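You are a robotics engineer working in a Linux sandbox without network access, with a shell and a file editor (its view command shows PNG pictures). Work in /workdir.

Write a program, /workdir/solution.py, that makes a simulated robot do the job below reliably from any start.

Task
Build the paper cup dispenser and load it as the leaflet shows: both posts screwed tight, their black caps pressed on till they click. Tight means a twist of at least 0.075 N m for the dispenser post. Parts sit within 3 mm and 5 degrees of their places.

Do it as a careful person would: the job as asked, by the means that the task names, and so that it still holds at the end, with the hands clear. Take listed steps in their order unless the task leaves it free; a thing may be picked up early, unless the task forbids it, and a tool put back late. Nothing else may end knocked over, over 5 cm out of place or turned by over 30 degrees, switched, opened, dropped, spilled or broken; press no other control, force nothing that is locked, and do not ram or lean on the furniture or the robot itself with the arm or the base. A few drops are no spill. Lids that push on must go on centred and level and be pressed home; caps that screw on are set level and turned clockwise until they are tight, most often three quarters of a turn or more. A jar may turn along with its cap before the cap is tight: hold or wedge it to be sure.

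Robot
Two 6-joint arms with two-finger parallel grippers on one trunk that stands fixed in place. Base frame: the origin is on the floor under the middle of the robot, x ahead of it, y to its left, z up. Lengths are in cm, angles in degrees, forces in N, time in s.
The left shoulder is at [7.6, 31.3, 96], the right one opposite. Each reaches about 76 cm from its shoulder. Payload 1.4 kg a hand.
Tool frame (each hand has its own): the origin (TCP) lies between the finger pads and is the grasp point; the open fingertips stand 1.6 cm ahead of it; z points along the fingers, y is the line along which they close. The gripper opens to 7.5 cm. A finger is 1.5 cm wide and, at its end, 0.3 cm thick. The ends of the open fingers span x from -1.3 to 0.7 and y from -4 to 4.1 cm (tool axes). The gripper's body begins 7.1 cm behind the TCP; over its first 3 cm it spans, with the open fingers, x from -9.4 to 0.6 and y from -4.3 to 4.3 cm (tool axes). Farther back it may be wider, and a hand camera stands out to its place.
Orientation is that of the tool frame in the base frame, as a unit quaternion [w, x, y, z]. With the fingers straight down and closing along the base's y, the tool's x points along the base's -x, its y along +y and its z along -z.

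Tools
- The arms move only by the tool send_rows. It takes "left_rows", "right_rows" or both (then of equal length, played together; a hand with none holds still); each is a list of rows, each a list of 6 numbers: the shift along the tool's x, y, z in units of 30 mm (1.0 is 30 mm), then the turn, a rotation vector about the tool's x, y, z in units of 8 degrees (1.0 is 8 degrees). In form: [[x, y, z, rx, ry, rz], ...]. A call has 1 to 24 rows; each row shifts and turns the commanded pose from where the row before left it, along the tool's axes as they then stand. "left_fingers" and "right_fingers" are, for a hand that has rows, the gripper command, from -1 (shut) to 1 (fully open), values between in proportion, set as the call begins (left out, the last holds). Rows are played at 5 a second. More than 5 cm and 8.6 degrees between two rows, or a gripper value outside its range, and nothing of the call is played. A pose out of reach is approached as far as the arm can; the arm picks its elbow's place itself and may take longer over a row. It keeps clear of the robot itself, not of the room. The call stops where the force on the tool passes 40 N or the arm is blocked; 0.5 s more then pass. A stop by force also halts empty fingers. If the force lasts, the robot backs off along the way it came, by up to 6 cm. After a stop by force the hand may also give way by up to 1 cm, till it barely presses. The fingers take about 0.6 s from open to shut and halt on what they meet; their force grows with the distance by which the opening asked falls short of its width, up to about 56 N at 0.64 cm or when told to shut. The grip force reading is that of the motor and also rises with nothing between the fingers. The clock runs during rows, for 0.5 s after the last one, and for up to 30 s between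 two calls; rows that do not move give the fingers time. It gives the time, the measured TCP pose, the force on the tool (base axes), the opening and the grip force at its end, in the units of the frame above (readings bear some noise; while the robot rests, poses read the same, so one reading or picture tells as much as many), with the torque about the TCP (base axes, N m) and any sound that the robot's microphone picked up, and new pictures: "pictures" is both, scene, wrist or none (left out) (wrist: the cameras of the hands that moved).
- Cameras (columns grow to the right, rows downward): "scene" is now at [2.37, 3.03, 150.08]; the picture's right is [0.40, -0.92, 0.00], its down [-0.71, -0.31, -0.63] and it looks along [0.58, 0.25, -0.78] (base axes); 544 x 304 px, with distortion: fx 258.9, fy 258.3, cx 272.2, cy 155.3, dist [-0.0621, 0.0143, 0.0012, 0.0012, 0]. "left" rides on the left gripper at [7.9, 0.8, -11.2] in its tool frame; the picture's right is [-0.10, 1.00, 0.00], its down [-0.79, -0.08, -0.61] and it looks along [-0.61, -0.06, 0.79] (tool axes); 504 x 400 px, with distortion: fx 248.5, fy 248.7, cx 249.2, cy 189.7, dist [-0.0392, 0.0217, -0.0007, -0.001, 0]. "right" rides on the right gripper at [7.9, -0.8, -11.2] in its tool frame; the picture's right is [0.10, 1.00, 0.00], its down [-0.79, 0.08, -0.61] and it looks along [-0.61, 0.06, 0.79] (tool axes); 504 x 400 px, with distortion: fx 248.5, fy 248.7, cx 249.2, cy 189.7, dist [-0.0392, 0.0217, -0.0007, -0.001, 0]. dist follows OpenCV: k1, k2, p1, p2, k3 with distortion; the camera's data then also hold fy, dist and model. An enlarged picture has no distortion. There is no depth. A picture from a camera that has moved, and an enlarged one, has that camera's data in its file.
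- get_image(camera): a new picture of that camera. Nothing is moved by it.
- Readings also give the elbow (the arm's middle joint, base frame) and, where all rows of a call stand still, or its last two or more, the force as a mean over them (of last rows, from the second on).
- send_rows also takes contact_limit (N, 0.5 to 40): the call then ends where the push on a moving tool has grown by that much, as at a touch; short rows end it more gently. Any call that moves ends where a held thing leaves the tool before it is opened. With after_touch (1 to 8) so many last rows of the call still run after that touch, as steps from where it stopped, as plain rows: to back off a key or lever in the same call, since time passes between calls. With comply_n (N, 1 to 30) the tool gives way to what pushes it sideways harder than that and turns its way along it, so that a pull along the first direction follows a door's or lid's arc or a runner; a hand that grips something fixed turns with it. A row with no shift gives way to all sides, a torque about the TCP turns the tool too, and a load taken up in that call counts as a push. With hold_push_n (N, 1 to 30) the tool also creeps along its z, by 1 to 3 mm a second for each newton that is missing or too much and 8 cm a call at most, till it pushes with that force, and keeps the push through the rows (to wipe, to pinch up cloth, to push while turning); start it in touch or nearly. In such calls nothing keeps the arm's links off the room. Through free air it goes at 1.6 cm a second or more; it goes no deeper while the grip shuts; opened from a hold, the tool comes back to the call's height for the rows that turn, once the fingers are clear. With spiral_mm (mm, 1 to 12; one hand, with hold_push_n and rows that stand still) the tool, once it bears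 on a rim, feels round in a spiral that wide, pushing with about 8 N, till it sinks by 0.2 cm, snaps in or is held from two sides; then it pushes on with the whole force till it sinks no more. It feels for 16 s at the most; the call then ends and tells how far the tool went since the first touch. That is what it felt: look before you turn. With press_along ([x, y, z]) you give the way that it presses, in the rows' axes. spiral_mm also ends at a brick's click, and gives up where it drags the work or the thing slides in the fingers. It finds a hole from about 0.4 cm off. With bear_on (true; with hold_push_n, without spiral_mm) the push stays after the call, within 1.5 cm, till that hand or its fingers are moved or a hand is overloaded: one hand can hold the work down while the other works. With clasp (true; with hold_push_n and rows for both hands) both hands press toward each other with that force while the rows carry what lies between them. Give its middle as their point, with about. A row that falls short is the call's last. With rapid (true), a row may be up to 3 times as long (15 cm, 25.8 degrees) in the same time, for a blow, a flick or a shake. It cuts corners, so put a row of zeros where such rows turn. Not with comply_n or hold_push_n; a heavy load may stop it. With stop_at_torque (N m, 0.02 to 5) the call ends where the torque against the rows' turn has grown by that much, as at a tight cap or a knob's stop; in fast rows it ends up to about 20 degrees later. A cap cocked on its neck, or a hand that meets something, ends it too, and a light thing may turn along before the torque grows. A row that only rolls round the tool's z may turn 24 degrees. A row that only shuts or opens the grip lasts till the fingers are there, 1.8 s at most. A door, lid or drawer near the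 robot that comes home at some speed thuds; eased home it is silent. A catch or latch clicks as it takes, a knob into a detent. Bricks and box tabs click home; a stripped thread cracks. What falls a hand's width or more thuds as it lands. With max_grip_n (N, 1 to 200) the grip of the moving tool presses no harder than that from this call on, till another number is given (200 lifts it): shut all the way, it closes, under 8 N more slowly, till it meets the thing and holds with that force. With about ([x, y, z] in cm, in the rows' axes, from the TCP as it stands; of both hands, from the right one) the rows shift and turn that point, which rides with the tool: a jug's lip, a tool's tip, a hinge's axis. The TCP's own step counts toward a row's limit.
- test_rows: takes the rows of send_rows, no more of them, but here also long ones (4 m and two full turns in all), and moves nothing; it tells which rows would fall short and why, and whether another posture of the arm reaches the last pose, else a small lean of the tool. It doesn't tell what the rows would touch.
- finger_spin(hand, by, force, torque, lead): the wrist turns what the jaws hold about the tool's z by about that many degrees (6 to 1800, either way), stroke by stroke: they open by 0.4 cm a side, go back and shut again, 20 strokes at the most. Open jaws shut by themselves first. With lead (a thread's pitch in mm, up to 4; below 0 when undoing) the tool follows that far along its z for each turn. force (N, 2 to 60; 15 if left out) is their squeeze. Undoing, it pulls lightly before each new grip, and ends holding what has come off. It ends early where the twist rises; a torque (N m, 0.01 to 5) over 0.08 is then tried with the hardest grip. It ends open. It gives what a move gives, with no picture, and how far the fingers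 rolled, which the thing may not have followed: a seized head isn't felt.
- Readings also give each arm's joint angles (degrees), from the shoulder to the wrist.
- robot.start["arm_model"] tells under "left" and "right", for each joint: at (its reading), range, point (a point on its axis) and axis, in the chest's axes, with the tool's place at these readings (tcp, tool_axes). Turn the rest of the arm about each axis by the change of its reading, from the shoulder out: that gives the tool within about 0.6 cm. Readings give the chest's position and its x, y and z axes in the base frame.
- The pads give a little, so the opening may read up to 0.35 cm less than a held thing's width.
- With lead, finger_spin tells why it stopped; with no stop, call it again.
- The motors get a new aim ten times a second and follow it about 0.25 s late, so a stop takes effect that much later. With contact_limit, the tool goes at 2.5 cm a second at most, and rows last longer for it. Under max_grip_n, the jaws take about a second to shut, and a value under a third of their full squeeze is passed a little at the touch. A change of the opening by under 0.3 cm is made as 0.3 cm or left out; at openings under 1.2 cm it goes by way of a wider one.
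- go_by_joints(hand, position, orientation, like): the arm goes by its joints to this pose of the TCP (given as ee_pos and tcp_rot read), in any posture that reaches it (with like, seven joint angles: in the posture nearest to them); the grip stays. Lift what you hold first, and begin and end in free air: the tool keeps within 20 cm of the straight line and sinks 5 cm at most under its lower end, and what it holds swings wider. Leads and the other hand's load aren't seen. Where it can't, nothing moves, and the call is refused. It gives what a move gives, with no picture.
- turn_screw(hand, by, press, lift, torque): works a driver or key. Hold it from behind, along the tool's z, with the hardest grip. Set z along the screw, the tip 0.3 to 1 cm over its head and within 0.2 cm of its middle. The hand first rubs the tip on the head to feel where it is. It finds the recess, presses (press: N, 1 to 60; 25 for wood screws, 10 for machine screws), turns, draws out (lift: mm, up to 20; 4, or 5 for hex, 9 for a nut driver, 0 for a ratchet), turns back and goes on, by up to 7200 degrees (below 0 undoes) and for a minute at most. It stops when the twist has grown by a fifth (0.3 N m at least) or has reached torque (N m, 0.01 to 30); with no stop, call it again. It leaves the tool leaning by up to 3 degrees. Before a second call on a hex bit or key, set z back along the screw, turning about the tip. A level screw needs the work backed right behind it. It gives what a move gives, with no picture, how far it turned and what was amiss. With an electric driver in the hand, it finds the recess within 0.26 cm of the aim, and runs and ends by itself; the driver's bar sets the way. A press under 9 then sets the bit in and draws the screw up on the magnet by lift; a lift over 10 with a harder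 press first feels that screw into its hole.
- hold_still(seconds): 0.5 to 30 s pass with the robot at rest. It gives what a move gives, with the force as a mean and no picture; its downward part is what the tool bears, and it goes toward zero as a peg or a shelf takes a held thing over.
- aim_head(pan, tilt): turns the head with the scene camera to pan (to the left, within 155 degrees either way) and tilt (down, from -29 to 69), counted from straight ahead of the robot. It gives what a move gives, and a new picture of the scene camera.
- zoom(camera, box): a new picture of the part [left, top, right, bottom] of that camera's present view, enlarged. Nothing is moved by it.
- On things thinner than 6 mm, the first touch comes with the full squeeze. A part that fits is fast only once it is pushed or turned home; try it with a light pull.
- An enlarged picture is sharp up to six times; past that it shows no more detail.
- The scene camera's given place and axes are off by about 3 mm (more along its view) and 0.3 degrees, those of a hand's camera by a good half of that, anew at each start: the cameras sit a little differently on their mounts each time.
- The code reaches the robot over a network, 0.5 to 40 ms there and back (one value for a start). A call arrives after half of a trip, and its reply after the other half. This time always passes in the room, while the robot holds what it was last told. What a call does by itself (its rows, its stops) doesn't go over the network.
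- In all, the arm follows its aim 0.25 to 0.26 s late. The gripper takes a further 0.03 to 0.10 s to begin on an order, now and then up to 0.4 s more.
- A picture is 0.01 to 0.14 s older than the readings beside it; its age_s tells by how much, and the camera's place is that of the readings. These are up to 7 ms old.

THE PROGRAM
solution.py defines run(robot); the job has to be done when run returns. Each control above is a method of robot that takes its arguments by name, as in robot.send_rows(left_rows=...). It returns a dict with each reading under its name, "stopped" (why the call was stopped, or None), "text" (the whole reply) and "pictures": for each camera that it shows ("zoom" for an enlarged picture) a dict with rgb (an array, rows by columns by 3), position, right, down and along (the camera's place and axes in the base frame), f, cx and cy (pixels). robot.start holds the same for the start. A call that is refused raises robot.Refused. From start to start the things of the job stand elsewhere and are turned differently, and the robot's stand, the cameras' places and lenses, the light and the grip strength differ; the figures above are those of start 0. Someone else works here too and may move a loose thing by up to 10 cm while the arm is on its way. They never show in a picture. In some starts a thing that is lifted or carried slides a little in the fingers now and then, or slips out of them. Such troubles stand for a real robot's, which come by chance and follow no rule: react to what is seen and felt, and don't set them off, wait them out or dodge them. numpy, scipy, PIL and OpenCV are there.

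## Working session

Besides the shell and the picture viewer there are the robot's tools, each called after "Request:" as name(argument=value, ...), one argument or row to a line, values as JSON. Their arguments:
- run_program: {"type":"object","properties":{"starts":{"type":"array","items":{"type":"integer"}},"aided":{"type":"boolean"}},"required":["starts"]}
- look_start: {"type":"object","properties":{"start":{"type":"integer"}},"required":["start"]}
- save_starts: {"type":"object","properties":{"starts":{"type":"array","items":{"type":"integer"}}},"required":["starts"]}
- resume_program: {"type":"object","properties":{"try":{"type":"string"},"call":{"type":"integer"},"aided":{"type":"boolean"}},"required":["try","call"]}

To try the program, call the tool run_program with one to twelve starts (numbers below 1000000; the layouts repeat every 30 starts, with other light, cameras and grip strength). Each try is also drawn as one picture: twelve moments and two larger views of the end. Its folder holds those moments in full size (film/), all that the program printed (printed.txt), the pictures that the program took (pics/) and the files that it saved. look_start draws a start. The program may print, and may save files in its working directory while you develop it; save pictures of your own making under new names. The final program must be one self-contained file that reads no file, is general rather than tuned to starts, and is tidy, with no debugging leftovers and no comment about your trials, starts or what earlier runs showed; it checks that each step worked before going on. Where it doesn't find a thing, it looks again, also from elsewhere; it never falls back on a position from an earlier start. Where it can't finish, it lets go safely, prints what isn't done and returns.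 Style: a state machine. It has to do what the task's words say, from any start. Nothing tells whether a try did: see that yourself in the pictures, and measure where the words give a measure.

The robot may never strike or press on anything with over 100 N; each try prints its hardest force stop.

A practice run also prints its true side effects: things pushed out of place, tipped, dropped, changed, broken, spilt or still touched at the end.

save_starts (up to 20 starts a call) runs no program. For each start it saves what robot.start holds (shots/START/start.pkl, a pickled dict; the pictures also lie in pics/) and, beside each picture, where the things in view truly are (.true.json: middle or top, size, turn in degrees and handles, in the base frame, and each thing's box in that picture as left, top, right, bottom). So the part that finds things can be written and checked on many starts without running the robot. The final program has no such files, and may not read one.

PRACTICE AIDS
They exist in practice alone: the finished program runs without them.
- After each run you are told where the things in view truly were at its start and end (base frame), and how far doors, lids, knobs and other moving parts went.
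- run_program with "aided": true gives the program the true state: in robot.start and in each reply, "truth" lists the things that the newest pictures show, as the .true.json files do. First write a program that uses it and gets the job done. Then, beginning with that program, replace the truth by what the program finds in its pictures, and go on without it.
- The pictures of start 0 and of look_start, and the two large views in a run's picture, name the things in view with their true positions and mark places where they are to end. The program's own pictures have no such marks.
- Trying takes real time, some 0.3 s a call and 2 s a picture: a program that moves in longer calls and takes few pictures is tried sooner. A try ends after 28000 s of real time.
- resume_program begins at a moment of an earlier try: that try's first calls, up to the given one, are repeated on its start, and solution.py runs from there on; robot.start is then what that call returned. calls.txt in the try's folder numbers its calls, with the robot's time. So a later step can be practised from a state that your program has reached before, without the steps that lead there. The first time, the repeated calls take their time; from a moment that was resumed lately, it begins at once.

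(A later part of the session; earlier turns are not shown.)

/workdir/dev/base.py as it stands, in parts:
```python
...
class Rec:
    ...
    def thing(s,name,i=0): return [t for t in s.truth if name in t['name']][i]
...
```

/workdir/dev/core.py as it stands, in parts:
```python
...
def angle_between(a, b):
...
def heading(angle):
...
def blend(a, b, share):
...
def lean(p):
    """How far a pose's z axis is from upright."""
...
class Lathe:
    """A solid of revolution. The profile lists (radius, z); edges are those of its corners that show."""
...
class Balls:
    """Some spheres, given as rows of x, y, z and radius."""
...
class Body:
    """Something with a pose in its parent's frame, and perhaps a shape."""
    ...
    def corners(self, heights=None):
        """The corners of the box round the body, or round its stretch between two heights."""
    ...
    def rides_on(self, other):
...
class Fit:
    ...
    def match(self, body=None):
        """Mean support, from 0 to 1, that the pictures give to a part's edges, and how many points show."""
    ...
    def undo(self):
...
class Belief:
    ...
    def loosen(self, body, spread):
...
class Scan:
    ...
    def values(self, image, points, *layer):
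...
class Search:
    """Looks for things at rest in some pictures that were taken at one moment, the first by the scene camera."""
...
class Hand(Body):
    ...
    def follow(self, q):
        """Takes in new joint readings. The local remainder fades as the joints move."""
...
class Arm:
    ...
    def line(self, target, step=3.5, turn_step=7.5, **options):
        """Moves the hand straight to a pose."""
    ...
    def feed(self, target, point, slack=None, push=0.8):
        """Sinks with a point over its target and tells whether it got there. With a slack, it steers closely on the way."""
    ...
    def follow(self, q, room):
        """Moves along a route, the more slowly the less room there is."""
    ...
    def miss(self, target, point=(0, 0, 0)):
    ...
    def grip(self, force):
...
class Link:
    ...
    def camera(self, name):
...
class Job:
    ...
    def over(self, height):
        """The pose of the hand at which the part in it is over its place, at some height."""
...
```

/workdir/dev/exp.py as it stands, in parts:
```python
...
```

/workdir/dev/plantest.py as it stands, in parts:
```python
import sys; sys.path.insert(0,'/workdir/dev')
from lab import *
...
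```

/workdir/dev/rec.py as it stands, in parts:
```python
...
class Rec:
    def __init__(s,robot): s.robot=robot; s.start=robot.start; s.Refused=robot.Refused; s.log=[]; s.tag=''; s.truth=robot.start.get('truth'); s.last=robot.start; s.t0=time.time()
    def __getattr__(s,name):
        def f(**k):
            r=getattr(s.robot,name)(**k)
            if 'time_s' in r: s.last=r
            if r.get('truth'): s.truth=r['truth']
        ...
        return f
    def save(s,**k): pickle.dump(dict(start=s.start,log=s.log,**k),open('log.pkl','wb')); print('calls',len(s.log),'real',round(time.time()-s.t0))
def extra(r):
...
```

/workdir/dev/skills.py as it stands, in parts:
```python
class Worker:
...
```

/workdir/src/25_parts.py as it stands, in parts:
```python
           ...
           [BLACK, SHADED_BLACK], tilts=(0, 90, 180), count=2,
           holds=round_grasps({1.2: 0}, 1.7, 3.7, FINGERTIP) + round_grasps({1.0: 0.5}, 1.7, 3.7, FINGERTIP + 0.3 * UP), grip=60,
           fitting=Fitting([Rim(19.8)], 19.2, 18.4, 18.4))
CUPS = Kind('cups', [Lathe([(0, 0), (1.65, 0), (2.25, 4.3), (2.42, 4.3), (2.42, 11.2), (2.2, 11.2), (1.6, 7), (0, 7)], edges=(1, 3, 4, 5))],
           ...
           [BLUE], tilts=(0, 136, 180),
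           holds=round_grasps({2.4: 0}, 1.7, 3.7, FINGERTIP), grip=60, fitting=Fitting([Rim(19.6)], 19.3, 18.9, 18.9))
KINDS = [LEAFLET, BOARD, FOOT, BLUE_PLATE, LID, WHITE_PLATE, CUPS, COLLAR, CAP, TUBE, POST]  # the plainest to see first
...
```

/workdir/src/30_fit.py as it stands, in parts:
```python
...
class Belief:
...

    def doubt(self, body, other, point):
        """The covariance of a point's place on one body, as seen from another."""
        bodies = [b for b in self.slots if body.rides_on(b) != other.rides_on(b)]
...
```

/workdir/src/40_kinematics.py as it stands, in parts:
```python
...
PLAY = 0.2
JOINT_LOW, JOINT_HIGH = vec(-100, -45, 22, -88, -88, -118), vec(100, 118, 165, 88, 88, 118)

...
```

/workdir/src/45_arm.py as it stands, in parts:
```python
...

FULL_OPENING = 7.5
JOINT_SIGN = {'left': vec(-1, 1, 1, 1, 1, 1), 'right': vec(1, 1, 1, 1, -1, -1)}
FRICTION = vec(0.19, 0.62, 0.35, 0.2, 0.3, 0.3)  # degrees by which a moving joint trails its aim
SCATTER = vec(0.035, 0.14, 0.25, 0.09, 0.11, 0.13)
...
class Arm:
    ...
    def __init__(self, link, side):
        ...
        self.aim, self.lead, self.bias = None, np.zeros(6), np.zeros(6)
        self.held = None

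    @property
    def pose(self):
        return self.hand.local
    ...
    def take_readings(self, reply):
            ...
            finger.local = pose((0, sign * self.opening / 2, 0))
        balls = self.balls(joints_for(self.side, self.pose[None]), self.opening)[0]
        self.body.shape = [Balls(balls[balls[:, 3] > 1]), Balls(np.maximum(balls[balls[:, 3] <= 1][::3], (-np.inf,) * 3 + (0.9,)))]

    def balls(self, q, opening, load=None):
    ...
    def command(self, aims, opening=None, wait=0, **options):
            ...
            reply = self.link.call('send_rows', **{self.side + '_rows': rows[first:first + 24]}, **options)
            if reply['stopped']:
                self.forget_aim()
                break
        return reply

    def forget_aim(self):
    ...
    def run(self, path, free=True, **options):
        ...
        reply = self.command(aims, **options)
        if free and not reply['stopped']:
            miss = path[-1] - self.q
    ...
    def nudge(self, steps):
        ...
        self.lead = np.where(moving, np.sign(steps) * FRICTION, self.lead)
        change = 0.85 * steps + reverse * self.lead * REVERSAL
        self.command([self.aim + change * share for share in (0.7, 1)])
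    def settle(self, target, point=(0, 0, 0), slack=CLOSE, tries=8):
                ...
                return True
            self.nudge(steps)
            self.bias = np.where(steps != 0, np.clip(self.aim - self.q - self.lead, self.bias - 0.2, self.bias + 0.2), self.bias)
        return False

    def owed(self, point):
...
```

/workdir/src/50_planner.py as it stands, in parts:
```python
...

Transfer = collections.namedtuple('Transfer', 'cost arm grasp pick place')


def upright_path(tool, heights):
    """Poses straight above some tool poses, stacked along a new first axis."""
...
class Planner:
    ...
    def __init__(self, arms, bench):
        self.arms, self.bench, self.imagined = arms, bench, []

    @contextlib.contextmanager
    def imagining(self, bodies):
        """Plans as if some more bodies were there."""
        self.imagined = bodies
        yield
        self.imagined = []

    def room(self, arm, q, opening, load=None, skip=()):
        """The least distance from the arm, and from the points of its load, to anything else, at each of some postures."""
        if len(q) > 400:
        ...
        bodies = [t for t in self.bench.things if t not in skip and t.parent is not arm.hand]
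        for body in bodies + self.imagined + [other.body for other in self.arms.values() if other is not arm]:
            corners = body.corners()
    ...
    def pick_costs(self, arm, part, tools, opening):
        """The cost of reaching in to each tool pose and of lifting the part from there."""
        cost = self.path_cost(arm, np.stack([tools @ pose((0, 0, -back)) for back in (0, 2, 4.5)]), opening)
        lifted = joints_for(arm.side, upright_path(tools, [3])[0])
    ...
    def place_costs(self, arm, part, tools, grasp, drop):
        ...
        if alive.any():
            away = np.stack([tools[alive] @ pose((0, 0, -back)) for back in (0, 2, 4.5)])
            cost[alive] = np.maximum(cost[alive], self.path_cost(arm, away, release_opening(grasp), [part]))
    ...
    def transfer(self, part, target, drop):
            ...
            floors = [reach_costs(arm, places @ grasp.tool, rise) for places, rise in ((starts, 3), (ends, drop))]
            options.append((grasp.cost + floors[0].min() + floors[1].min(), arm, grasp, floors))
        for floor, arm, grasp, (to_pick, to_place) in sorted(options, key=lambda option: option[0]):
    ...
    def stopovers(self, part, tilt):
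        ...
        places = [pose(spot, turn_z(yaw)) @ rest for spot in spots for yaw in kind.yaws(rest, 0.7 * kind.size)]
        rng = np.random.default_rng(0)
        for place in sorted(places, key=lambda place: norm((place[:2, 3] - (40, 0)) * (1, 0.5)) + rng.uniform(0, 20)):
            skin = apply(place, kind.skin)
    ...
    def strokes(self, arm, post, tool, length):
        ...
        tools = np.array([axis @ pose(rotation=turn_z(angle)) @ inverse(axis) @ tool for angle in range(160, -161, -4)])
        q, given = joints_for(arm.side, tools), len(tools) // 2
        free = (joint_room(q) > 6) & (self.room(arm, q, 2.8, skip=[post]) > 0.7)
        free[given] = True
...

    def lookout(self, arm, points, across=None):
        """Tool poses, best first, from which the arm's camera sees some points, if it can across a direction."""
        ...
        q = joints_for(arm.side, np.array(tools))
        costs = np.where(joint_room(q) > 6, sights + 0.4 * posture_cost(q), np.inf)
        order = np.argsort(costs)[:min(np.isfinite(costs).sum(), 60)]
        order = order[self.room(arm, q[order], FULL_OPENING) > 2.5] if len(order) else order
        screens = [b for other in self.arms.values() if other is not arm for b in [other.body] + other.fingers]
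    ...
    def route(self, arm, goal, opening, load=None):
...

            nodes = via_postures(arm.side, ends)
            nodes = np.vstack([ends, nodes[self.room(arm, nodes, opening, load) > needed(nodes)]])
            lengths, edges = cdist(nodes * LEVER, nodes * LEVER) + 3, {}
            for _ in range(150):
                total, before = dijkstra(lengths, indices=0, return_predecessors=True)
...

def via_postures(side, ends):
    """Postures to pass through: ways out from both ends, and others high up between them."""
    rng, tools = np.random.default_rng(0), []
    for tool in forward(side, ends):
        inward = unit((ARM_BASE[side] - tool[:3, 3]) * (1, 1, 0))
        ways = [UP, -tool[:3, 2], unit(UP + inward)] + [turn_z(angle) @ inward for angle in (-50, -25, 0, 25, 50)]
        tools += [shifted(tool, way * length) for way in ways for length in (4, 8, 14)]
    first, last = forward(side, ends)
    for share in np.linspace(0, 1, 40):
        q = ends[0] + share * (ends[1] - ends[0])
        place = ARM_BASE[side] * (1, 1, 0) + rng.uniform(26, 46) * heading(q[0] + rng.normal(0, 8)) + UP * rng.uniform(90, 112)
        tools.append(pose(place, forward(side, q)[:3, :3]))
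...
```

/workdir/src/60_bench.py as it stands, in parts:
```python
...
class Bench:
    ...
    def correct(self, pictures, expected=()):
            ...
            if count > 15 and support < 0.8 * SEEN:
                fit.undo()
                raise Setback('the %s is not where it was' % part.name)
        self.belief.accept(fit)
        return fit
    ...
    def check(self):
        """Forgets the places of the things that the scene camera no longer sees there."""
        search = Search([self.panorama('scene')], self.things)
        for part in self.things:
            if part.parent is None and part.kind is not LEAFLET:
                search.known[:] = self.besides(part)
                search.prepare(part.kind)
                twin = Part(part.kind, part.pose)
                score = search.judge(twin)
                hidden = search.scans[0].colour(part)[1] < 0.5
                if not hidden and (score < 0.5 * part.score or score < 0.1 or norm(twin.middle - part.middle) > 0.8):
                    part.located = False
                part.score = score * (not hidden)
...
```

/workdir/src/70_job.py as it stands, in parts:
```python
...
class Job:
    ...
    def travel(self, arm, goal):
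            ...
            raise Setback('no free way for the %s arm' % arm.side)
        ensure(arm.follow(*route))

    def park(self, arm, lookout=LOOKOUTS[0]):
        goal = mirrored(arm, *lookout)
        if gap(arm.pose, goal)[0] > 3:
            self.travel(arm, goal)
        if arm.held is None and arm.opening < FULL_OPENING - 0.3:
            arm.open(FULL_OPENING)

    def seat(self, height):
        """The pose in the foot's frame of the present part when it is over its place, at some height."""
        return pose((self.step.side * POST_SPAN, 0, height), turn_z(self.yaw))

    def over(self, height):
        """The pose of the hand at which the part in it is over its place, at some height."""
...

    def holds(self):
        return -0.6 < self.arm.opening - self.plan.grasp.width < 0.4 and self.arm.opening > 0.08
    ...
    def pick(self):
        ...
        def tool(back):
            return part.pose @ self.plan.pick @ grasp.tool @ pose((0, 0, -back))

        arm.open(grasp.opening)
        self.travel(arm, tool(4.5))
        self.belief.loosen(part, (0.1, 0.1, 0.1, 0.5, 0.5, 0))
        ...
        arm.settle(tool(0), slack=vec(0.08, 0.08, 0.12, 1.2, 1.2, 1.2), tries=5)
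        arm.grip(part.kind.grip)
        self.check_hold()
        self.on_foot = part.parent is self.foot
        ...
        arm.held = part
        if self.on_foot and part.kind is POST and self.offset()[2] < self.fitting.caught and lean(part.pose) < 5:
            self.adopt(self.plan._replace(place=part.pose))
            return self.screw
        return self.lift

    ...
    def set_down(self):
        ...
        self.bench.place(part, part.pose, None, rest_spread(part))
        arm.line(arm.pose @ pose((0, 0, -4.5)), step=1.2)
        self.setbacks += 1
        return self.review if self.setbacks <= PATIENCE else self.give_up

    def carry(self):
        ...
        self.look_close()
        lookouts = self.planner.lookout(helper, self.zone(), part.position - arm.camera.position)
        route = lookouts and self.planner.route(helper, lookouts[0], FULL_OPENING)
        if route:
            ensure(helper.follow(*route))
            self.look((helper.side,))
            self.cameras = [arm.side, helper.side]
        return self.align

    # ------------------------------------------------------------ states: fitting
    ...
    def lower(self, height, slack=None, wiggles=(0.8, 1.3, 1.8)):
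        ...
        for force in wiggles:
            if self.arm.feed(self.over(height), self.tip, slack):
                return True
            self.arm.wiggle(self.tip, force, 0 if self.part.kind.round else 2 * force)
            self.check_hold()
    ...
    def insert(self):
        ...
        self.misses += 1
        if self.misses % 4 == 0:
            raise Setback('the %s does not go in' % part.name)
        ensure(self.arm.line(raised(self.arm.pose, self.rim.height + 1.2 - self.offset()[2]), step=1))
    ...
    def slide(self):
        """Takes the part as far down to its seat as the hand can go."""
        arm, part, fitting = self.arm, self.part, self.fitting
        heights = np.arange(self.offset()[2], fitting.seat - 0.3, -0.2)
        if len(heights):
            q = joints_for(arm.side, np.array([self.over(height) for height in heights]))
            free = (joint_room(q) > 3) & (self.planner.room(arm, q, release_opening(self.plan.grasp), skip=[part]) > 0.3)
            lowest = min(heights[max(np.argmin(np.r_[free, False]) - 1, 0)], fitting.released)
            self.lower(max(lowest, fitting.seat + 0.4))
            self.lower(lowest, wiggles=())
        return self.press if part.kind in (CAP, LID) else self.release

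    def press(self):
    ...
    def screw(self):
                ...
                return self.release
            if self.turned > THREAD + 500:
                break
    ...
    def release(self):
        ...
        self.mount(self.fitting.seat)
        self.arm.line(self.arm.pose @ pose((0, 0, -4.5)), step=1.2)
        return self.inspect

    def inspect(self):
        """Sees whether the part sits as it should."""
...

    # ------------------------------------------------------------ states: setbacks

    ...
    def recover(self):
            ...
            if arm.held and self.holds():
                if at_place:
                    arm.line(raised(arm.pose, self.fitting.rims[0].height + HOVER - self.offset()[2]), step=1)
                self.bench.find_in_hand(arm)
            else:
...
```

```bash
cd /workdir; cat > /tmp/ed.py <<'E'
import re
def sub(f,a,b,n=1):
    s=open('/workdir/src/'+f).read(); assert s.count(a)>=1,(f,a); assert n!=1 or s.count(a)==1,(f,a,s.count(a)); open('/workdir/src/'+f,'w').write(s.replace(a,b))
E
cp /tmp/ed.py dev/ed.py; cp -r src /tmp/src_023; cat > /tmp/e1.py <<'E'
import sys; sys.path.insert(0,'/workdir/dev')
from ed import sub
# ---- parts
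sub('25_parts.py',"round_grasps({1.2: 0}, 1.7, 3.7, FINGERTIP)","round_grasps({1.35: 0}, 1.7, 3.7, FINGERTIP)")
sub('25_parts.py',"19.2, 18.4, 18.4","19.2, 18.55, 18.4")
sub('25_parts.py',"19.3, 18.9, 18.9","19.3, 19.05, 18.9")
# ---- fit
s=open('/workdir/src/30_fit.py').read(); s=s[:s.index('\n    def doubt(')]; open('/workdir/src/30_fit.py','w').write(s)
# ---- kinematics
sub('40_kinematics.py',"vec(-100, -45, 22, -88, -88, -118), vec(100, 118, 165, 88, 88, 118)","vec(-100, -45, 28, -88, -88, -118), vec(100, 118, 155, 88, 88, 118)")
# ---- arm
sub('45_arm.py',"        self.held = None\n\n    @property\n    def pose","        self.held, self.fell_short = None, False\n\n    @property\n    def pose")
sub('45_arm.py',"""        balls = self.balls(joints_for(self.side, self.pose[None]), self.opening)[0]
        self.body.shape = [Balls(balls[balls[:, 3] > 1]), Balls(np.maximum(balls[balls[:, 3] <= 1][::3], (-np.inf,) * 3 + (0.9,)))]
""","""        self.body.shape = self.shape_at(self.pose)

    def shape_at(self, tool, margin=0.0):
        \"\"\"The rough shape of the arm with its hand at some pose.\"\"\"
        balls = self.balls(joints_for(self.side, tool[None]), self.opening)[0]
        large, small = balls[balls[:, 3] > 1], np.maximum(balls[balls[:, 3] <= 1][::3], (-np.inf,) * 3 + (0.9,))
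        return [Balls(group + (0, 0, 0, margin)) for group in (large, small)]

    def space(self, tool):
        \"\"\"The space that the other arm has to keep out of while this hand is at some pose.\"\"\"
        return Body(self.body.name, pose(), self.shape_at(tool, ARM_GAP))
""")
sub('45_arm.py',"FULL_OPENING = 7.5\n","FULL_OPENING = 7.5\nARM_GAP = 3.0  # the robot refuses to bring its arms closer\n")
sub('45_arm.py',"""            if reply['stopped']:
                self.forget_aim()
                break
        return reply
""","""            self.fell_short = any('out of reach' in key for key in reply)
            if reply['stopped']:
                self.forget_aim()
                break
            if self.fell_short:
                self.aim = self.q + self.bias + self.lead
                break
        return reply
""")
sub('45_arm.py',"if free and not reply['stopped']:","if free and not reply['stopped'] and not self.fell_short:")
sub('45_arm.py',"        change = 0.85 * steps + reverse","        change = min(0.85, 2.5 / np.abs(steps).max()) * steps + reverse")
sub('45_arm.py',"""            self.nudge(steps)
            self.bias""","""            self.nudge(steps)
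            if self.fell_short:
                break
            self.bias""")
sub('45_arm.py',"""                self.nudge(steps)
        return height < 0.06""","""                self.nudge(steps)
            if self.fell_short:
                break
        return height < 0.06""")
# ---- planner
sub('50_planner.py',"'cost arm grasp pick place')\n","""'cost arm grasp pick place')
TRUNK = [Body('trunk', pose(), [box((0, 13.5), (-18, 18), (0, 95))])]
TRUNK += [Body('shoulder', pose(base), [Lathe([(0, -20), (7.5, -20), (7.5, 0), (0, 0)])]) for base in ARM_BASE.values()]
""")
sub('50_planner.py',"""        self.arms, self.bench, self.imagined = arms, bench, []
""","""        self.arms, self.bench, self.imagined = arms, bench, []
        self.random, self.unrest = np.random.default_rng(0), 0.0

    def whim(self, count=None):
        \"\"\"Random costs, which grow with the unrest, so that a plan that has failed isn't made over and over.\"\"\"
        return self.unrest * self.random.uniform(0, 1, count)
""")
sub('50_planner.py',"""        self.imagined = bodies
        yield
        self.imagined = []
""","""        self.imagined = bodies
        try:
            yield
        finally:
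            self.imagined = []
""")
sub('50_planner.py',"for body in bodies + self.imagined + [other.body for other in self.arms.values() if other is not arm]:","for body in bodies + TRUNK + self.imagined + [other.space for other in self.arms.values() if other is not arm]:")
sub('45_arm.py',"""        self.body.shape = self.shape_at(self.pose)
""","""        self.body.shape, self.space = self.shape_at(self.pose), self.space_at(self.pose)
""")
sub('45_arm.py',"def space(self, tool)","def space_at(self, tool)")
sub('50_planner.py',"""            options.append((grasp.cost + floors[0].min()""","""            grasp = grasp._replace(cost=grasp.cost + self.whim())
            options.append((grasp.cost + floors[0].min()""")
sub('50_planner.py',"""        rng = np.random.default_rng(0)
        for place in sorted(places, key=lambda place: norm((place[:2, 3] - (40, 0)) * (1, 0.5)) + rng.uniform(0, 20)):""","""        for place in sorted(places, key=lambda place: norm((place[:2, 3] - (40, 0)) * (1, 0.5)) + self.random.uniform(0, 20)):""")
sub('50_planner.py',"q, given = joints_for(arm.side, tools), len(tools) // 2","q, given = np.array([arm.hand.joints(tool) for tool in tools]), len(tools) // 2")
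sub('50_planner.py',"free = (joint_room(q) > 6) & (self.room(arm, q, 2.8, skip=[post]) > 0.7)","free = (joint_room(q) > 5) & (self.room(arm, joints_for(arm.side, tools), 2.8, skip=[post]) > 0.7)")
sub('50_planner.py',"sights + 0.4 * posture_cost(q), np.inf)","sights + 0.4 * posture_cost(q) + self.whim(len(q)), np.inf)")
sub('50_planner.py',"order = np.argsort(costs)[:min(np.isfinite(costs).sum(), 60)]","order = np.argsort(costs)[:min(np.isfinite(costs).sum(), 100)]")
sub('50_planner.py',"FULL_OPENING) > 2.5]","FULL_OPENING) > 2]")
sub('50_planner.py',"nodes = via_postures(arm.side, ends)","nodes = via_postures(arm.side, ends, self.random)")
sub('50_planner.py',"for _ in range(150):","for _ in range(500):")
sub('50_planner.py',"def via_postures(side, ends):","def via_postures(side, ends, random):")
sub('50_planner.py',"    rng, tools = np.random.default_rng(0), []\n","    tools = []\n")
sub('50_planner.py',"""    first, last = forward(side, ends)
""","")
sub('50_planner.py',"rng.uniform(26, 46) * heading(q[0] + rng.normal(0, 8)) + UP * rng.uniform(90, 112)","random.uniform(26, 46) * heading(q[0] + random.normal(0, 8)) + UP * random.uniform(90, 114)")
sub('50_planner.py',"for length in (4, 8, 14)]","for length in (4, 8, 14, 21)]")
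E
python /tmp/e1.py; grep -n "body.shape" dev/plantest.py
```

```text
19:        T=mirrored(a,*LOOKOUTS[0]); balls=a.balls(joints_for(a.side,T[None]),7.5)[0]; a.body.shape=[Balls(balls[balls[:,3]>1])]
```

```bash
cd /workdir; cat > /tmp/e2.py <<'E'
import sys; sys.path.insert(0,'/workdir/dev')
from ed import sub
J='70_job.py'
sub(J,"""        ensure(arm.follow(*route))

    def park""","""        ensure(arm.follow(*route))
        if arm.fell_short:
            raise Setback('the %s arm did not get there' % arm.side)

    def watch(self, arm, points, across=None):
        \"\"\"Takes an arm to where its camera sees some points, and tells whether it could.\"\"\"
        for lookout in self.planner.lookouts(arm, points, across)[:2]:
            route = self.planner.route(arm, lookout, arm.opening)
            if route:
                ensure(arm.follow(*route))
                return True
        return False

    def park""")
sub('50_planner.py',"def lookout(self","def lookouts(self")
sub(J,"""    def holds(self):""","""    def depth(self):
        \"\"\"The least height down to which the hand can go with the part.\"\"\"
        heights = np.arange(self.fitting.released, self.fitting.seat - 0.3, -0.2)
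        q = joints_for(self.arm.side, np.array([self.over(height) for height in heights]))
        free = (joint_room(q) > 3) & (self.planner.room(self.arm, q, release_opening(self.plan.grasp), skip=[self.part]) > 0.3)
        return heights[max(np.argmin(np.r_[free, False]) - 1, 0)]

    def holds(self):""")
sub(J,"""        arm.grip(part.kind.grip)
""","""        if norm(arm.miss(tool(0))) > 0.7:
            raise Setback('the hand does not get to the %s' % part.name)
        arm.grip(part.kind.grip)
""")
sub(J,"""        if self.on_foot and part.kind is POST and self.offset()[2] < self.fitting.caught and lean(part.pose) < 5:
            self.adopt(self.plan._replace(place=part.pose))
            return self.screw
""","""        if self.on_foot and part.kind in (POST, CAP, LID) and self.offset()[2] < self.fitting.caught and lean(part.pose) < 5:
            self.adopt(self.plan._replace(place=part.pose))
            return self.screw if part.kind is POST else self.press
""")
sub(J,"""        lookouts = self.planner.lookout(helper, self.zone(), part.position - arm.camera.position)
        route = lookouts and self.planner.route(helper, lookouts[0], FULL_OPENING)
        if route:
            ensure(helper.follow(*route))
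            self.look((helper.side,))
            self.cameras = [arm.side, helper.side]
        return self.align
""","""        lowest = self.over(self.depth())
        with self.planner.imagining([arm.space_at(tool) for tool in (blend(arm.pose, lowest, 0.5), lowest, backed(lowest))]):
            if self.watch(helper, self.zone(), part.position - arm.camera.position):
                self.look((helper.side,))
                self.cameras = [arm.side, helper.side]
        return self.align
""")
sub(J,"        if self.misses % 4 == 0:\n","        if self.misses % 4 == 0 or self.arm.fell_short:\n")
sub(J,"""        arm, part, fitting = self.arm, self.part, self.fitting
        heights = np.arange(self.offset()[2], fitting.seat - 0.3, -0.2)
        if len(heights):
            q = joints_for(arm.side, np.array([self.over(height) for height in heights]))
            free = (joint_room(q) > 3) & (self.planner.room(arm, q, release_opening(self.plan.grasp), skip=[part]) > 0.3)
            lowest = min(heights[max(np.argmin(np.r_[free, False]) - 1, 0)], fitting.released)
            self.lower(max(lowest, fitting.seat + 0.4))
            self.lower(lowest, wiggles=())
        return self.press if part.kind in (CAP, LID) else self.release
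""","""        depth = self.depth()
        self.lower(max(depth, self.fitting.seat + 0.4))
        self.lower(depth, wiggles=())
        return self.press if self.part.kind in (CAP, LID) else self.release
""")
sub(J,"""            if self.arm.feed(self.over(height), self.tip, slack):
                return True
""","""            there = self.arm.feed(self.over(height), self.tip, slack)
            if there or self.arm.fell_short:
                return there
""")
sub(J,"THREAD + 500","THREAD + 1200")
sub(J,"self.arm.line(self.arm.pose @ pose((0, 0, -4.5)), step=1.2)","self.arm.line(backed(self.arm.pose), step=1.2)")
sub(J,"arm.line(arm.pose @ pose((0, 0, -4.5)), step=1.2)","arm.line(backed(arm.pose), step=1.2)")
sub(J,"return part.pose @ self.plan.pick @ grasp.tool @ pose((0, 0, -back))","return backed(part.pose @ self.plan.pick @ grasp.tool, back)")
sub(J,"self.travel(arm, tool(4.5))","self.travel(arm, tool(APPROACH))")
sub('50_planner.py',"def upright_path(","""def backed(tool, distance=APPROACH):
    return tool @ pose((0, 0, -distance))


def upright_path(""")
sub('50_planner.py',"TRUNK = [Body(","APPROACH = 4.5  # the straight way of the fingers to a part and from it\nTRUNK = [Body(")
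sub('50_planner.py',"np.stack([tools @ pose((0, 0, -back)) for back in (0, 2, 4.5)])","np.stack([backed(tools, back) for back in (0, 2, APPROACH)])")
sub('50_planner.py',"np.stack([tools[alive] @ pose((0, 0, -back)) for back in (0, 2, 4.5)])","np.stack([backed(tools[alive], back) for back in (0, 2, APPROACH)])")
s=open('/workdir/src/'+J).read()
a=s.index("    def inspect(self):"); b=s.index("    # ------------------------------------------------------------ states: setbacks")
s=s[:a]+'''    def sits_right(self):
        part = self.part
        self.belief.loosen(self.foot, (0.05, 0.05, 0, 0, 0, 0.4))
        if not self.bench.find_on_foot(part, self.seat(self.fitting.seat), CAMERAS):
            return False
        tilt = angle_between(part.pose[:3, 2], self.foot.pose[:3, 2])
        return self.offset()[2] < self.fitting.seat + 0.3 and norm(self.offset()[:2]) < 0.35 and tilt < 4

    def inspect(self):
        """Sees whether the part sits as it should. In doubt, it looks from elsewhere."""
        part, zone = self.part, self.part.corners()
        right = self.sits_right()
        for arm in (self.arm, self.helper):
            if not right and self.watch(arm, zone):
                right = self.sits_right()
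        if not right:
            raise Setback('the %s does not sit right' % part.name)
        if part.kind is CAP and not self.clicked():
            raise Setback('the cap has not clicked')
        self.mount(self.fitting.seat)
        self.fitted.append(part)
        self.part, self.link.sounds = None, ''
        self.setbacks = self.misses = self.turned = self.planner.unrest = 0
        return self.review

'''+s[b:]
open('/workdir/src/'+J,'w').write(s)
sub(J,"""        self.setbacks += 1
        return self.recover if""","""        self.setbacks += 1
        self.planner.unrest += 0.4
        return self.recover if""")
sub(J,"""                if at_place:
                    arm.line(raised""","""                if at_place:
                    self.park(self.helper)
                    arm.line(raised""")
B='60_bench.py'
sub(B,"""                fit.undo()
                raise Setback""","""                fit.undo()
                part.located = False
                raise Setback""")
sub(B,"""        search = Search([self.panorama('scene')], self.things)
        for part in self.things:
            if part.parent is None and part.kind is not LEAFLET:
""","""        search = Search([self.panorama('scene')], self.things)
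        built = [thing for thing in self.things if thing.rides_on(self.foot)]
        for part in self.things:
            if part is self.foot and len(built) > 1:
                fit = self.belief.fit(search.pictures, built, self.things)
                fit.undo()
                part.score = fit.match()[0]
                part.located = part.score > 0.7 * SEEN
            elif part.parent is None and part.kind is not LEAFLET:
""")
E
python /tmp/e2.py; python - <<'E'
s=open('/workdir/dev/plantest.py').read()
s=s.replace("balls=a.balls(joints_for(a.side,T[None]),7.5)[0]; a.body.shape=[Balls(balls[balls[:,3]>1])]","a.body.shape,a.space=a.shape_at(T),a.space_at(T)")
open('/workdir/dev/plantest.py','w').write(s)
s=open('/workdir/dev/rec.py').read()
s=s.replace("            r=getattr(s.robot,name)(**k)\n","            t=time.time(); r=getattr(s.robot,name)(**k); s.spent[name]=s.spent.get(name,0)+time.time()-t\n").replace("s.log=[];","s.log=[]; s.spent={};").replace("round(time.time()-s.t0))","round(time.time()-s.t0),'cpu',round(time.process_time()),{k:round(v) for k,v in s.spent.items()})")
open('/workdir/dev/rec.py','w').write(s)
E
python -c "import sys; sys.path.insert(0,'dev'); import lab"; export OMP_NUM_THREADS=1; (timeout 560 python dev/plantest.py $(seq 0 14) > /tmp/p1.txt 2>&1 &) ; timeout 560 python dev/plantest.py $(seq 15 29) > /tmp/p2.txt 2>&1; sleep 5; cat /tmp/p1.txt /tmp/p2.txt
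```

```text
0 [55. 16.] pos:l0.2/42 pos:r0.3/49 blu:l2.0/-27 col:l1.1/-42 tub:l0.5/56 whi:l4.8/56 cap:l0.6/21 cap:l0.6/27 cup:r0.7/70 lid:l0.5/27 2s
1 [50.  6.] pos:l0.1/27 pos:r0.1/27 blu:l2.0/-27 col:r1.1/49 tub:l0.1/21 whi:r1.5/27 cap:l0.7/21 cap:r0.8/27 cup:r0.3/49 lid:l0.5/27 2s
2 [53. 13.] pos:l0.2/34 pos:r0.2/42 blu:l1.4/34 col:l1.1/-42 tub:l0.5/49 whi:l2.9/56 cap:l2.6/70 cap:l0.6/27 cup:r0.5/63 lid:l0.6/34 3s
3 [50. -2.] pos:l0.1/27 pos:r0.1/27 blu:l1.9/34 col:l1.0/-42 tub:l0.5/49 whi:r2.5/49 cap:l0.6/27 cap:r1.9/63 cup:r0.2/42 lid:r0.5/27 3s
4 [50.  8.] pos:l0.1/27 pos:r0.1/27 blu:l1.9/-27 col:l1.1/-42 tub:l1.1/-42 whi:r4.5/56 cap:l0.6/21 cap:l0.6/27 cup:l0.2/42 lid:l0.6/34 2s
5 [44.  3.] pos:l0.1/27 pos:r0.1/27 blu:l1.4/-14 col:l0.8/6 tub:l0.1/27 whi:r1.3/14 cap:l0.9/14 cap:l0.6/21 cup:l1.3/56 lid:r0.5/27 2s
6 [41. 11.] pos:l0.1/27 pos:r0.1/27 blu:l0.7/6 col:l0.7/0 tub:l0.1/14 whi:r1.3/27 cap:l4.5/-77 cap:l0.7/14 cup:r0.2/42 lid:l0.3/14 2s
7 [48.  6.] pos:l0.1/27 pos:r0.1/27 blu:l2.1/-27 col:l1.3/-42 tub:l0.3/49 whi:r1.0/27 cap:l0.6/21 cap:l0.6/21 cup:l0.3/42 lid:r0.6/34 2s
8 [53.  2.] pos:l0.2/34 pos:r0.2/34 blu:l0.8/27 col:l1.0/-42 tub:l1.8/-42 whi:r1.5/0>>(38,-3,0) whi:l2.4/27 cap:r2.7/63 cap:r3.7/-56 cup:r0.3/49 lid:r0.7/42 5s
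9 [48. 13.] pos:l0.1/27 pos:r0.1/27 blu:l2.0/0 col:l0.8/6 tub:l0.3/42 whi:r1.0/34 cap:l4.4/-70 cap:l0.5/14 cup:r0.4/56 lid:l0.5/27 2s
10 [44.  4.] pos:l0.1/27 pos:r0.1/27 blu:l0.4/6 col:l0.7/6 tub:l0.2/42 whi:r1.3/0>>(30,-3,0) whi:l2.4/6 cap:l0.6/6 cap:r3.4/77 cup:r0.2/34 lid:r0.5/27 6s
11 [48. 11.] pos:l0.1/27 pos:r0.2/34 blu:l0.8/14 col:l0.7/6 tub:l1.2/-42 whi:l2.2/42 cap:l0.4/14 cap:r2.0/63 cup:l0.2/42 lid:l0.5/27 2s
12 [52.  7.] pos:l0.1/27 pos:r0.2/34 blu:l2.0/-27 col:l1.2/-49 tub:l0.3/49 whi:r1.2/34 cap:l0.6/27 cap:l0.7/27 cup:r0.4/56 lid:l0.7/42 1s
13 [50.  3.] pos:l0.1/27 pos:r0.1/27 blu:l0.8/21 col:l1.0/-42 tub:l0.2/34 whi:r6.5/56 cap:l0.6/21 cap:r0.6/27 cup:r0.4/56 lid:l0.6/34 2s
14 [54.  4.] pos:l0.1/27 pos:r0.2/34 blu:l1.1/27 col:l1.0/-42 tub:l0.4/49 whi:r1.8/0>>(41,0,0) whi:l2.3/34 cap:l0.6/27 cap:l0.8/42 cup:r0.4/56 lid:r0.7/42 5s
15 [52.  3.] pos:l0.2/34 pos:r0.2/34 blu:l1.5/42 col:l1.1/-42 tub:l0.6/56 whi:r1.6/42 cap:l0.6/27 cap:l0.7/34 cup:r0.4/56 lid:r0.7/42 2s
16 [51.  7.] pos:l0.2/34 pos:r0.1/27 blu:l1.0/27 col:l1.0/-42 tub:l0.9/63 whi:r1.5/0>>(37,0,0) whi:l2.7/27 cap:l3.8/-63 cap:r0.7/34 cup:r0.3/49 lid:l0.7/42 5s
17 [42.  3.] pos:l0.1/27 pos:r0.1/27 blu:l0.5/6 col:l0.7/6 tub:l0.1/27 whi:r1.5/21 cap:l0.6/21 cap:l0.6/21 cup:r0.2/34 lid:r0.4/21 2s
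18 [47. -6.] pos:l0.1/27 pos:r0.1/27 blu:l2.0/-27 col:r1.0/42 tub:l2.1/-56 whi:r0.9/21 cap:l4.3/-70 cap:r0.5/14 cup:r0.3/49 lid:r0.4/21 2s
19 [54.  3.] pos:l0.1/27 pos:r0.2/34 blu:l2.3/42 col:l1.0/-42 tub:l0.6/49 whi:r1.3/0>>(40,6,0) whi:l3.2/-27 cap:l0.6/27 **the cap is not to be seen cup:r0.4/56 lid:r0.7/42 4s
20 [50. 12.] pos:l0.1/27 pos:r0.1/27 blu:l2.2/27 col:l1.1/-14 tub:l0.3/34 whi:r1.0/34 cap:l0.6/21 cap:l0.6/21 cup:l0.3/49 lid:l0.5/27 2s
21 [45.  8.] pos:l0.1/27 pos:r0.1/27 blu:l0.7/14 col:l0.7/6 tub:l0.0/14 whi:l1.7/34 cap:l0.5/14 cap:l0.6/21 cup:r0.2/42 lid:l0.4/21 2s
22 [50.  2.] pos:l0.1/27 pos:r0.1/27 blu:l2.0/-27 col:l1.1/-42 tub:l0.1/27 whi:r0.9/27 cap:l1.1/27 cap:r0.6/27 cup:r0.3/49 lid:r0.6/34 2s
23 [42.  4.] pos:l0.1/27 pos:r0.1/27 blu:l1.3/21 col:l0.8/6 tub:l0.1/14 whi:r0.9/14 cap:l4.9/-77 cap:r0.5/14 cup:r0.2/34 lid:r0.5/27 2s
24 [47. 13.] cup:l2.8/-98>>(35,3,90) pos:l0.1/27 pos:r0.1/27 blu:l1.0/14 col:l0.7/6 tub:l0.1/14 whi:l2.4/42 cap:l0.5/14 cap:l0.6/21 cup:l1.2/56 lid:l0.4/21 6s
25 [42. -1.] pos:l0.1/27 pos:r0.1/27 blu:l0.5/14 col:l0.7/6 tub:l0.1/27 whi:r1.5/-14 cap:l0.6/14 cap:l0.7/34 cup:r0.1/27 lid:r0.4/21 2s
26 [44. 15.] pos:l0.1/27 pos:r0.1/27 blu:l0.7/6 col:l0.7/0 tub:l0.2/34 whi:l1.0/14 cap:l0.4/6 cap:l0.7/14 cup:l0.2/34 lid:l0.3/14 1s
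27 [51. -6.] pos:l0.2/34 pos:r0.2/34 blu:l1.7/42 col:l1.0/-42 tub:l0.6/56 whi:r2.6/49 cap:l0.7/34 cap:r0.6/21 cup:r0.2/42 lid:r0.5/27 2s
28 [52.  4.] pos:l0.2/34 pos:r0.2/34 blu:l1.9/-27 **the collar is not to be seen tub:l0.1/27 whi:r1.5/42 cap:l0.6/27 cap:l0.7/34 cup:r0.3/49 lid:l0.6/34 1s
29 [50. 12.] pos:l0.1/27 pos:r0.2/34 blu:l1.2/27 col:l1.0/14 tub:l0.1/27 whi:l1.5/27 cap:l0.5/14 cap:l3.6/-56 cup:r1.1/84 lid:l0.4/21 1s
```

```bash
cd /workdir; cat > dev/build.py <<'E'
import glob,sys
parts=[open(f).read().strip('\n') for f in sorted(glob.glob('/workdir/src/*.py'))]
open(sys.argv[1] if sys.argv[1:] else '/workdir/solution.py','w').write('\n\n\n'.join(parts)+'\n')
E
cp solution.py dev/driver.py; python dev/build.py /tmp/final.py; python -m pyflakes /tmp/final.py; wc /tmp/final.py; OMP_NUM_THREADS=1 python - <<'E'
import sys; sys.path.insert(0,'/workdir/dev')
from plantest import *
for s in (19,28): print([t['name'] for t in LAY[s]])
from t11 import ck
import __main__
E
cat dev/driver.py
```

```text
  2316  13550 114251 /tmp/final.py
['dispenser foot', 'blue ring plate', 'rubber collar', 'clear dispenser tube', 'white ring plate', 'tasting cup stack', 'dispenser lid', 'dispenser post', 'dispenser post', 'post cap', 'second dispenser parts board', 'first dispenser parts board']
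['dispenser foot', 'blue ring plate', 'clear dispenser tube', 'white ring plate', 'tasting cup stack', 'dispenser lid', 'dispenser post', 'dispenser post', 'post cap', 'post cap', 'first dispenser parts board', 'second dispenser parts board']
import sys; sys.path.insert(0,'/workdir/dev')
from exp import go
def run(robot): go(robot)
python3.13: No module named pyflakes
```

Request:
run_program(
  starts=[128,143,144,149],
  aided=true,
)

```text
start 128: the program ran to its end; ended at 1238 s after 1025 calls; force stops 0; side effects: none; picture: runs/025_start128/film.png
truly, at the start (base frame, cm): dispenser foot middle [52.8, 2.0, 74.1], turned -69.0 degrees; blue ring plate middle [49.2, 31.2, 75.0], turned 0.0 degrees; rubber collar middle [50.0, 21.2, 74.9], turned 26.0 degrees; clear dispenser tube middle [70.8, 11.8, 75.7], turned 50.0 degrees; white ring plate middle [49.3, -29.0, 75.0], turned 0.0 degrees; tasting cup stack middle [63.0, -16.6, 79.4], turned 118.0 degrees; dispenser lid middle [52.3, -18.0, 75.2], turned -90.0 degrees; dispenser post middle [62.7, 32.7, 83.1], turned -90.0 degrees; dispenser post middle [62.8, -30.5, 83.1], turned -90.0 degrees; post cap middle [38.0, 17.0, 73.8], turned 82.0 degrees; post cap middle [38.2, -18.6, 73.8], turned -94.0 degrees; second dispenser parts board middle [53.3, -23.5, 73.9], turned -90.0 degrees; first dispenser parts board middle [53.2, 25.7, 73.9], turned -90.0 degrees
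truly, at the end (base frame, cm): dispenser foot middle [52.7, 1.6, 74.1], turned -71.0 degrees; blue ring plate middle [52.8, 1.6, 81.8], turned -71.0 degrees; rubber collar middle [52.8, 1.6, 82.5], turned 8.0 degrees; clear dispenser tube middle [52.8, 1.6, 87.6], turned 154.0 degrees; white ring plate middle [52.7, 1.6, 91.0], turned 109.0 degrees; tasting cup stack middle [52.8, 1.6, 84.0], turned 131.0 degrees; dispenser lid middle [52.7, 1.6, 93.3], turned -61.0 degrees; dispenser post middle [51.0, 6.6, 83.5], turned -121.0 degrees; dispenser post middle [54.4, -3.3, 83.5], turned -55.0 degrees; post cap middle [51.0, 6.6, 92.4], turned -86.0 degrees; post cap middle [54.4, -3.3, 92.4], turned 152.0 degrees; first dispenser parts board middle [53.1, 25.7, 73.9], turned -90.0 degrees; second dispenser parts board middle [53.3, -23.5, 73.9], turned -90.0 degrees
[491] inspect: Setback: the tube does not sit right.
[575 821s]    ! ['stopped in row 1 (right hand): the held thing left the tool; the commanded pose is now the measured one']
[575] set_down: Setback: a move was stopped in row 1 (right hand): the held thing left the tool.
[1025 1238s] END fitted 10
calls 1025 real 2375 cpu 205 {'aim_head': 2, 'send_rows': 1760, 'zoom': 328}

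start 143: the program ran to its end; ended at 784 s after 564 calls; force stops 0; side effects: none; picture: runs/025_start143/film.png
truly, at the start (base frame, cm): dispenser foot middle [42.4, 3.5, 74.1], turned -104.0 degrees; blue ring plate middle [39.3, 32.0, 75.0], turned 0.0 degrees; rubber collar middle [42.3, 21.0, 74.9], turned -90.0 degrees; clear dispenser tube middle [51.9, 19.0, 78.8], turned 166.0 degrees; white ring plate middle [34.4, -27.6, 75.0], turned -21.0 degrees; tasting cup stack middle [60.1, -19.4, 78.6], turned -133.0 degrees; dispenser lid middle [42.1, -21.0, 75.2], turned -101.0 degrees; dispenser post middle [52.8, 33.5, 83.1], turned -90.0 degrees; dispenser post middle [46.5, -33.7, 83.1], turned -111.0 degrees; post cap middle [28.3, 25.6, 73.8], turned -77.0 degrees; post cap middle [33.9, -19.3, 74.8], turned 51.0 degrees; second dispenser parts board middle [40.1, -23.9, 73.9], turned -111.0 degrees; first dispenser parts board middle [43.3, 26.5, 73.9], turned -90.0 degrees
truly, at the end (base frame, cm): dispenser foot middle [42.6, 3.6, 74.1], turned -103.0 degrees; blue ring plate middle [42.6, 3.6, 81.8], turned -103.0 degrees; rubber collar middle [42.6, 3.6, 82.5], turned -143.0 degrees; clear dispenser tube middle [42.5, 3.6, 87.6], turned 112.0 degrees; white ring plate middle [42.6, 3.6, 91.0], turned 77.0 degrees; tasting cup stack middle [60.1, -19.4, 78.6], turned -133.0 degrees; dispenser lid middle [42.1, -21.0, 75.2], turned -101.0 degrees; dispenser post middle [43.8, 8.6, 83.5], turned -123.0 degrees; dispenser post middle [41.4, -1.5, 83.5], turned -65.0 degrees; post cap middle [28.3, 25.6, 73.8], turned -77.0 degrees; post cap middle [33.9, -19.3, 74.8], turned 51.0 degrees; first dispenser parts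 board middle [43.3, 26.5, 73.9], turned -90.0 degrees; second dispenser parts board middle [40.1, -23.9, 73.9], turned -111.0 degrees
[495 732s]    ! ["left hand out of reach, approached as far as the arm can: row 2 (row 2: the arm would meet the robot's body; short by 0.7 cm and 0.0 degrees)"]
[497 733s]    ! ["left hand out of reach, approached as far as the arm can: row 1 (row 1: the arm would meet the robot's body; short by 0.8 cm and 0.0 degrees)"]
[498 734s]    ! ["left hand out of reach, approached as far as the arm can: row 1 (row 1: the arm would meet the robot's body; short by 0.6 cm and 0.0 degrees)"]
[498] pick: Setback: the hand does not get to the cap.
[517 749s]    ! ["left hand out of reach, approached as far as the arm can: row 2 (row 2: the arm would meet the robot's body; short by 1.2 cm and 0.0 degrees)"]
[519 750s]    ! ["left hand out of reach, approached as far as the arm can: row 1 (row 1: the arm would meet the robot's body; short by 0.8 cm and 0.0 degrees)"]
[520 751s]    ! ["left hand out of reach, approached as far as the arm can: row 1 (row 1: the arm would meet the robot's body; short by 0.6 cm and 0.0 degrees)"]
[520] pick: Setback: the hand does not get to the cap.
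[539 766s]    ! ["left hand out of reach, approached as far as the arm can: row 2 (row 2: the arm would meet the robot's body; short by 1.2 cm and 0.0 degrees)"]
[541 767s]    ! ["left hand out of reach, approached as far as the arm can: row 1 (row 1: the arm would meet the robot's body; short by 0.9 cm and 0.0 degrees)"]
[542 768s]    ! ["left hand out of reach, approached as far as the arm can: row 1 (row 1: the arm would meet the robot's body; short by 0.6 cm and 0.0 degrees)"]
[542] pick: Setback: the hand does not get to the cap.
[561 782s]    ! ["left hand out of reach, approached as far as the arm can: row 2 (row 2: the arm would meet the robot's body; short by 0.7 cm and 0.0 degrees)"]
[563 783s]    ! ["left hand out of reach, approached as far as the arm can: row 1 (row 1: the arm would meet the robot's body; short by 0.8 cm and 0.0 degrees)"]
[564 784s]    ! ["left hand out of reach, approached as far as the arm can: row 1 (row 1: the arm would meet the robot's body; short by 0.6 cm and 0.0 degrees)"]
[564] pick: Setback: the hand does not get to the cap.
[564 784s] END fitted 6
calls 564 real 1404 cpu 160 {'aim_head': 2, 'send_rows': 975, 'zoom': 187}

start 144: the program ran to its end; ended at 1039 s after 836 calls; force stops 0; side effects: none; picture: runs/025_start144/film.png
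truly, at the start (base frame, cm): dispenser foot middle [46.8, 13.0, 74.1], turned -89.0 degrees; blue ring plate middle [43.6, 41.9, 75.0], turned -3.0 degrees; rubber collar middle [42.8, 31.7, 74.9], turned 21.0 degrees; clear dispenser tube middle [55.3, 36.0, 78.8], turned 55.0 degrees; white ring plate middle [44.3, -19.0, 75.0], turned 0.0 degrees; tasting cup stack middle [56.3, 12.4, 75.4], turned -42.0 degrees; dispenser lid middle [41.3, -7.6, 75.2], turned -84.0 degrees; dispenser post middle [57.2, 42.7, 83.1], turned -93.0 degrees; dispenser post middle [57.8, -20.5, 83.1], turned -90.0 degrees; post cap middle [34.2, 26.3, 74.8], turned 138.0 degrees; post cap middle [35.5, -9.4, 74.8], turned -87.0 degrees; second dispenser parts board middle [48.3, -13.5, 73.9], turned -90.0 degrees; first dispenser parts board middle [47.3, 36.2, 73.9], turned -93.0 degrees
truly, at the end (base frame, cm): dispenser foot middle [46.8, 13.0, 74.1], turned -89.0 degrees; blue ring plate middle [46.8, 13.0, 81.8], turned -89.0 degrees; rubber collar middle [46.9, 13.0, 82.5], turned -29.0 degrees; clear dispenser tube middle [46.9, 12.9, 87.6], turned -15.0 degrees; white ring plate middle [46.9, 13.0, 91.0], turned -89.0 degrees; tasting cup stack middle [46.9, 13.0, 84.0], turned -50.0 degrees; dispenser lid middle [47.0, 12.9, 93.3], turned -53.0 degrees; dispenser post middle [46.8, 18.2, 83.5], turned -124.0 degrees; dispenser post middle [46.9, 7.8, 83.5], turned -61.0 degrees; post cap middle [46.8, 18.2, 92.4], turned 129.0 degrees; post cap middle [46.9, 7.8, 92.4], turned -56.0 degrees; first dispenser parts board middle [47.3, 36.2, 73.9], turned -93.0 degrees
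[836 1039s] END fitted 10
calls 836 real 1938 cpu 174 {'aim_head': 2, 'send_rows': 1433, 'zoom': 251}

start 149: the program ran to its end; ended at 871 s after 643 calls; force stops 0; side effects: none; picture: runs/025_start149/film.png
truly, at the start (base frame, cm): dispenser foot middle [50.5, 12.2, 74.1], turned -86.0 degrees; blue ring plate middle [45.2, 46.2, 75.0], turned 2.0 degrees; rubber collar middle [42.6, 35.9, 74.9], turned -173.0 degrees; clear dispenser tube middle [62.3, 39.5, 78.8], turned -36.0 degrees; white ring plate middle [44.3, -14.0, 75.0], turned 0.0 degrees; tasting cup stack middle [66.9, -9.1, 76.5], turned -137.0 degrees; dispenser lid middle [44.7, -4.2, 75.2], turned -121.0 degrees; dispenser post middle [58.7, 48.1, 83.1], turned -88.0 degrees; dispenser post middle [57.8, -15.5, 83.1], turned -90.0 degrees; post cap middle [36.5, 41.1, 74.8], turned 161.0 degrees; post cap middle [33.1, -0.1, 73.8], turned -92.0 degrees; first dispenser parts board middle [49.4, 40.9, 73.9], turned -88.0 degrees; second dispenser parts board middle [48.3, -8.5, 73.9], turned -90.0 degrees
truly, at the end (base frame, cm): dispenser foot middle [50.5, 12.2, 74.1], turned -86.0 degrees; blue ring plate middle [50.5, 12.2, 81.8], turned -86.0 degrees; rubber collar middle [50.5, 12.2, 82.5], turned 126.0 degrees; clear dispenser tube middle [50.6, 12.2, 87.6], turned -93.0 degrees; white ring plate middle [50.5, 12.2, 91.0], turned -86.0 degrees; tasting cup stack middle [66.9, -9.1, 76.5], turned -137.0 degrees; dispenser lid middle [44.7, -4.2, 75.2], turned -121.0 degrees; dispenser post middle [50.2, 17.4, 83.5], turned -121.0 degrees; dispenser post middle [50.9, 7.0, 83.5], turned -69.0 degrees; post cap middle [50.2, 17.4, 92.4], turned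 135.0 degrees; post cap middle [33.1, -0.1, 73.8], turned -92.0 degrees; second dispenser parts board middle [48.3, -8.5, 73.9], turned -90.0 degrees; first dispenser parts board middle [49.4, 40.9, 73.9], turned -88.0 degrees
[604 830s]    ! ["left hand out of reach, approached as far as the arm can: row 21 (row 21: the arm would meet the robot's body; short by 1.4 cm and 2.0 degrees)"]
[604] pick: Setback: the left arm did not get there.
[617 844s]    ! ["left hand out of reach, approached as far as the arm can: row 21 (row 21: the arm would meet the robot's body; short by 1.6 cm and 2.0 degrees)"]
[617] pick: Setback: the left arm did not get there.
[630 858s]    ! ["left hand out of reach, approached as far as the arm can: row 21 (row 21: the arm would meet the robot's body; short by 1.7 cm and 2.0 degrees)"]
[630] pick: Setback: the left arm did not get there.
[643 871s]    ! ["left hand out of reach, approached as far as the arm can: row 21 (row 21: the arm would meet the robot's body; short by 1.1 cm and 1.0 degrees)"]
[643] pick: Setback: the left arm did not get there.
[643 871s] END fitted 7
calls 643 real 1557 cpu 155 {'aim_head': 2, 'send_rows': 1123, 'zoom': 200}
```

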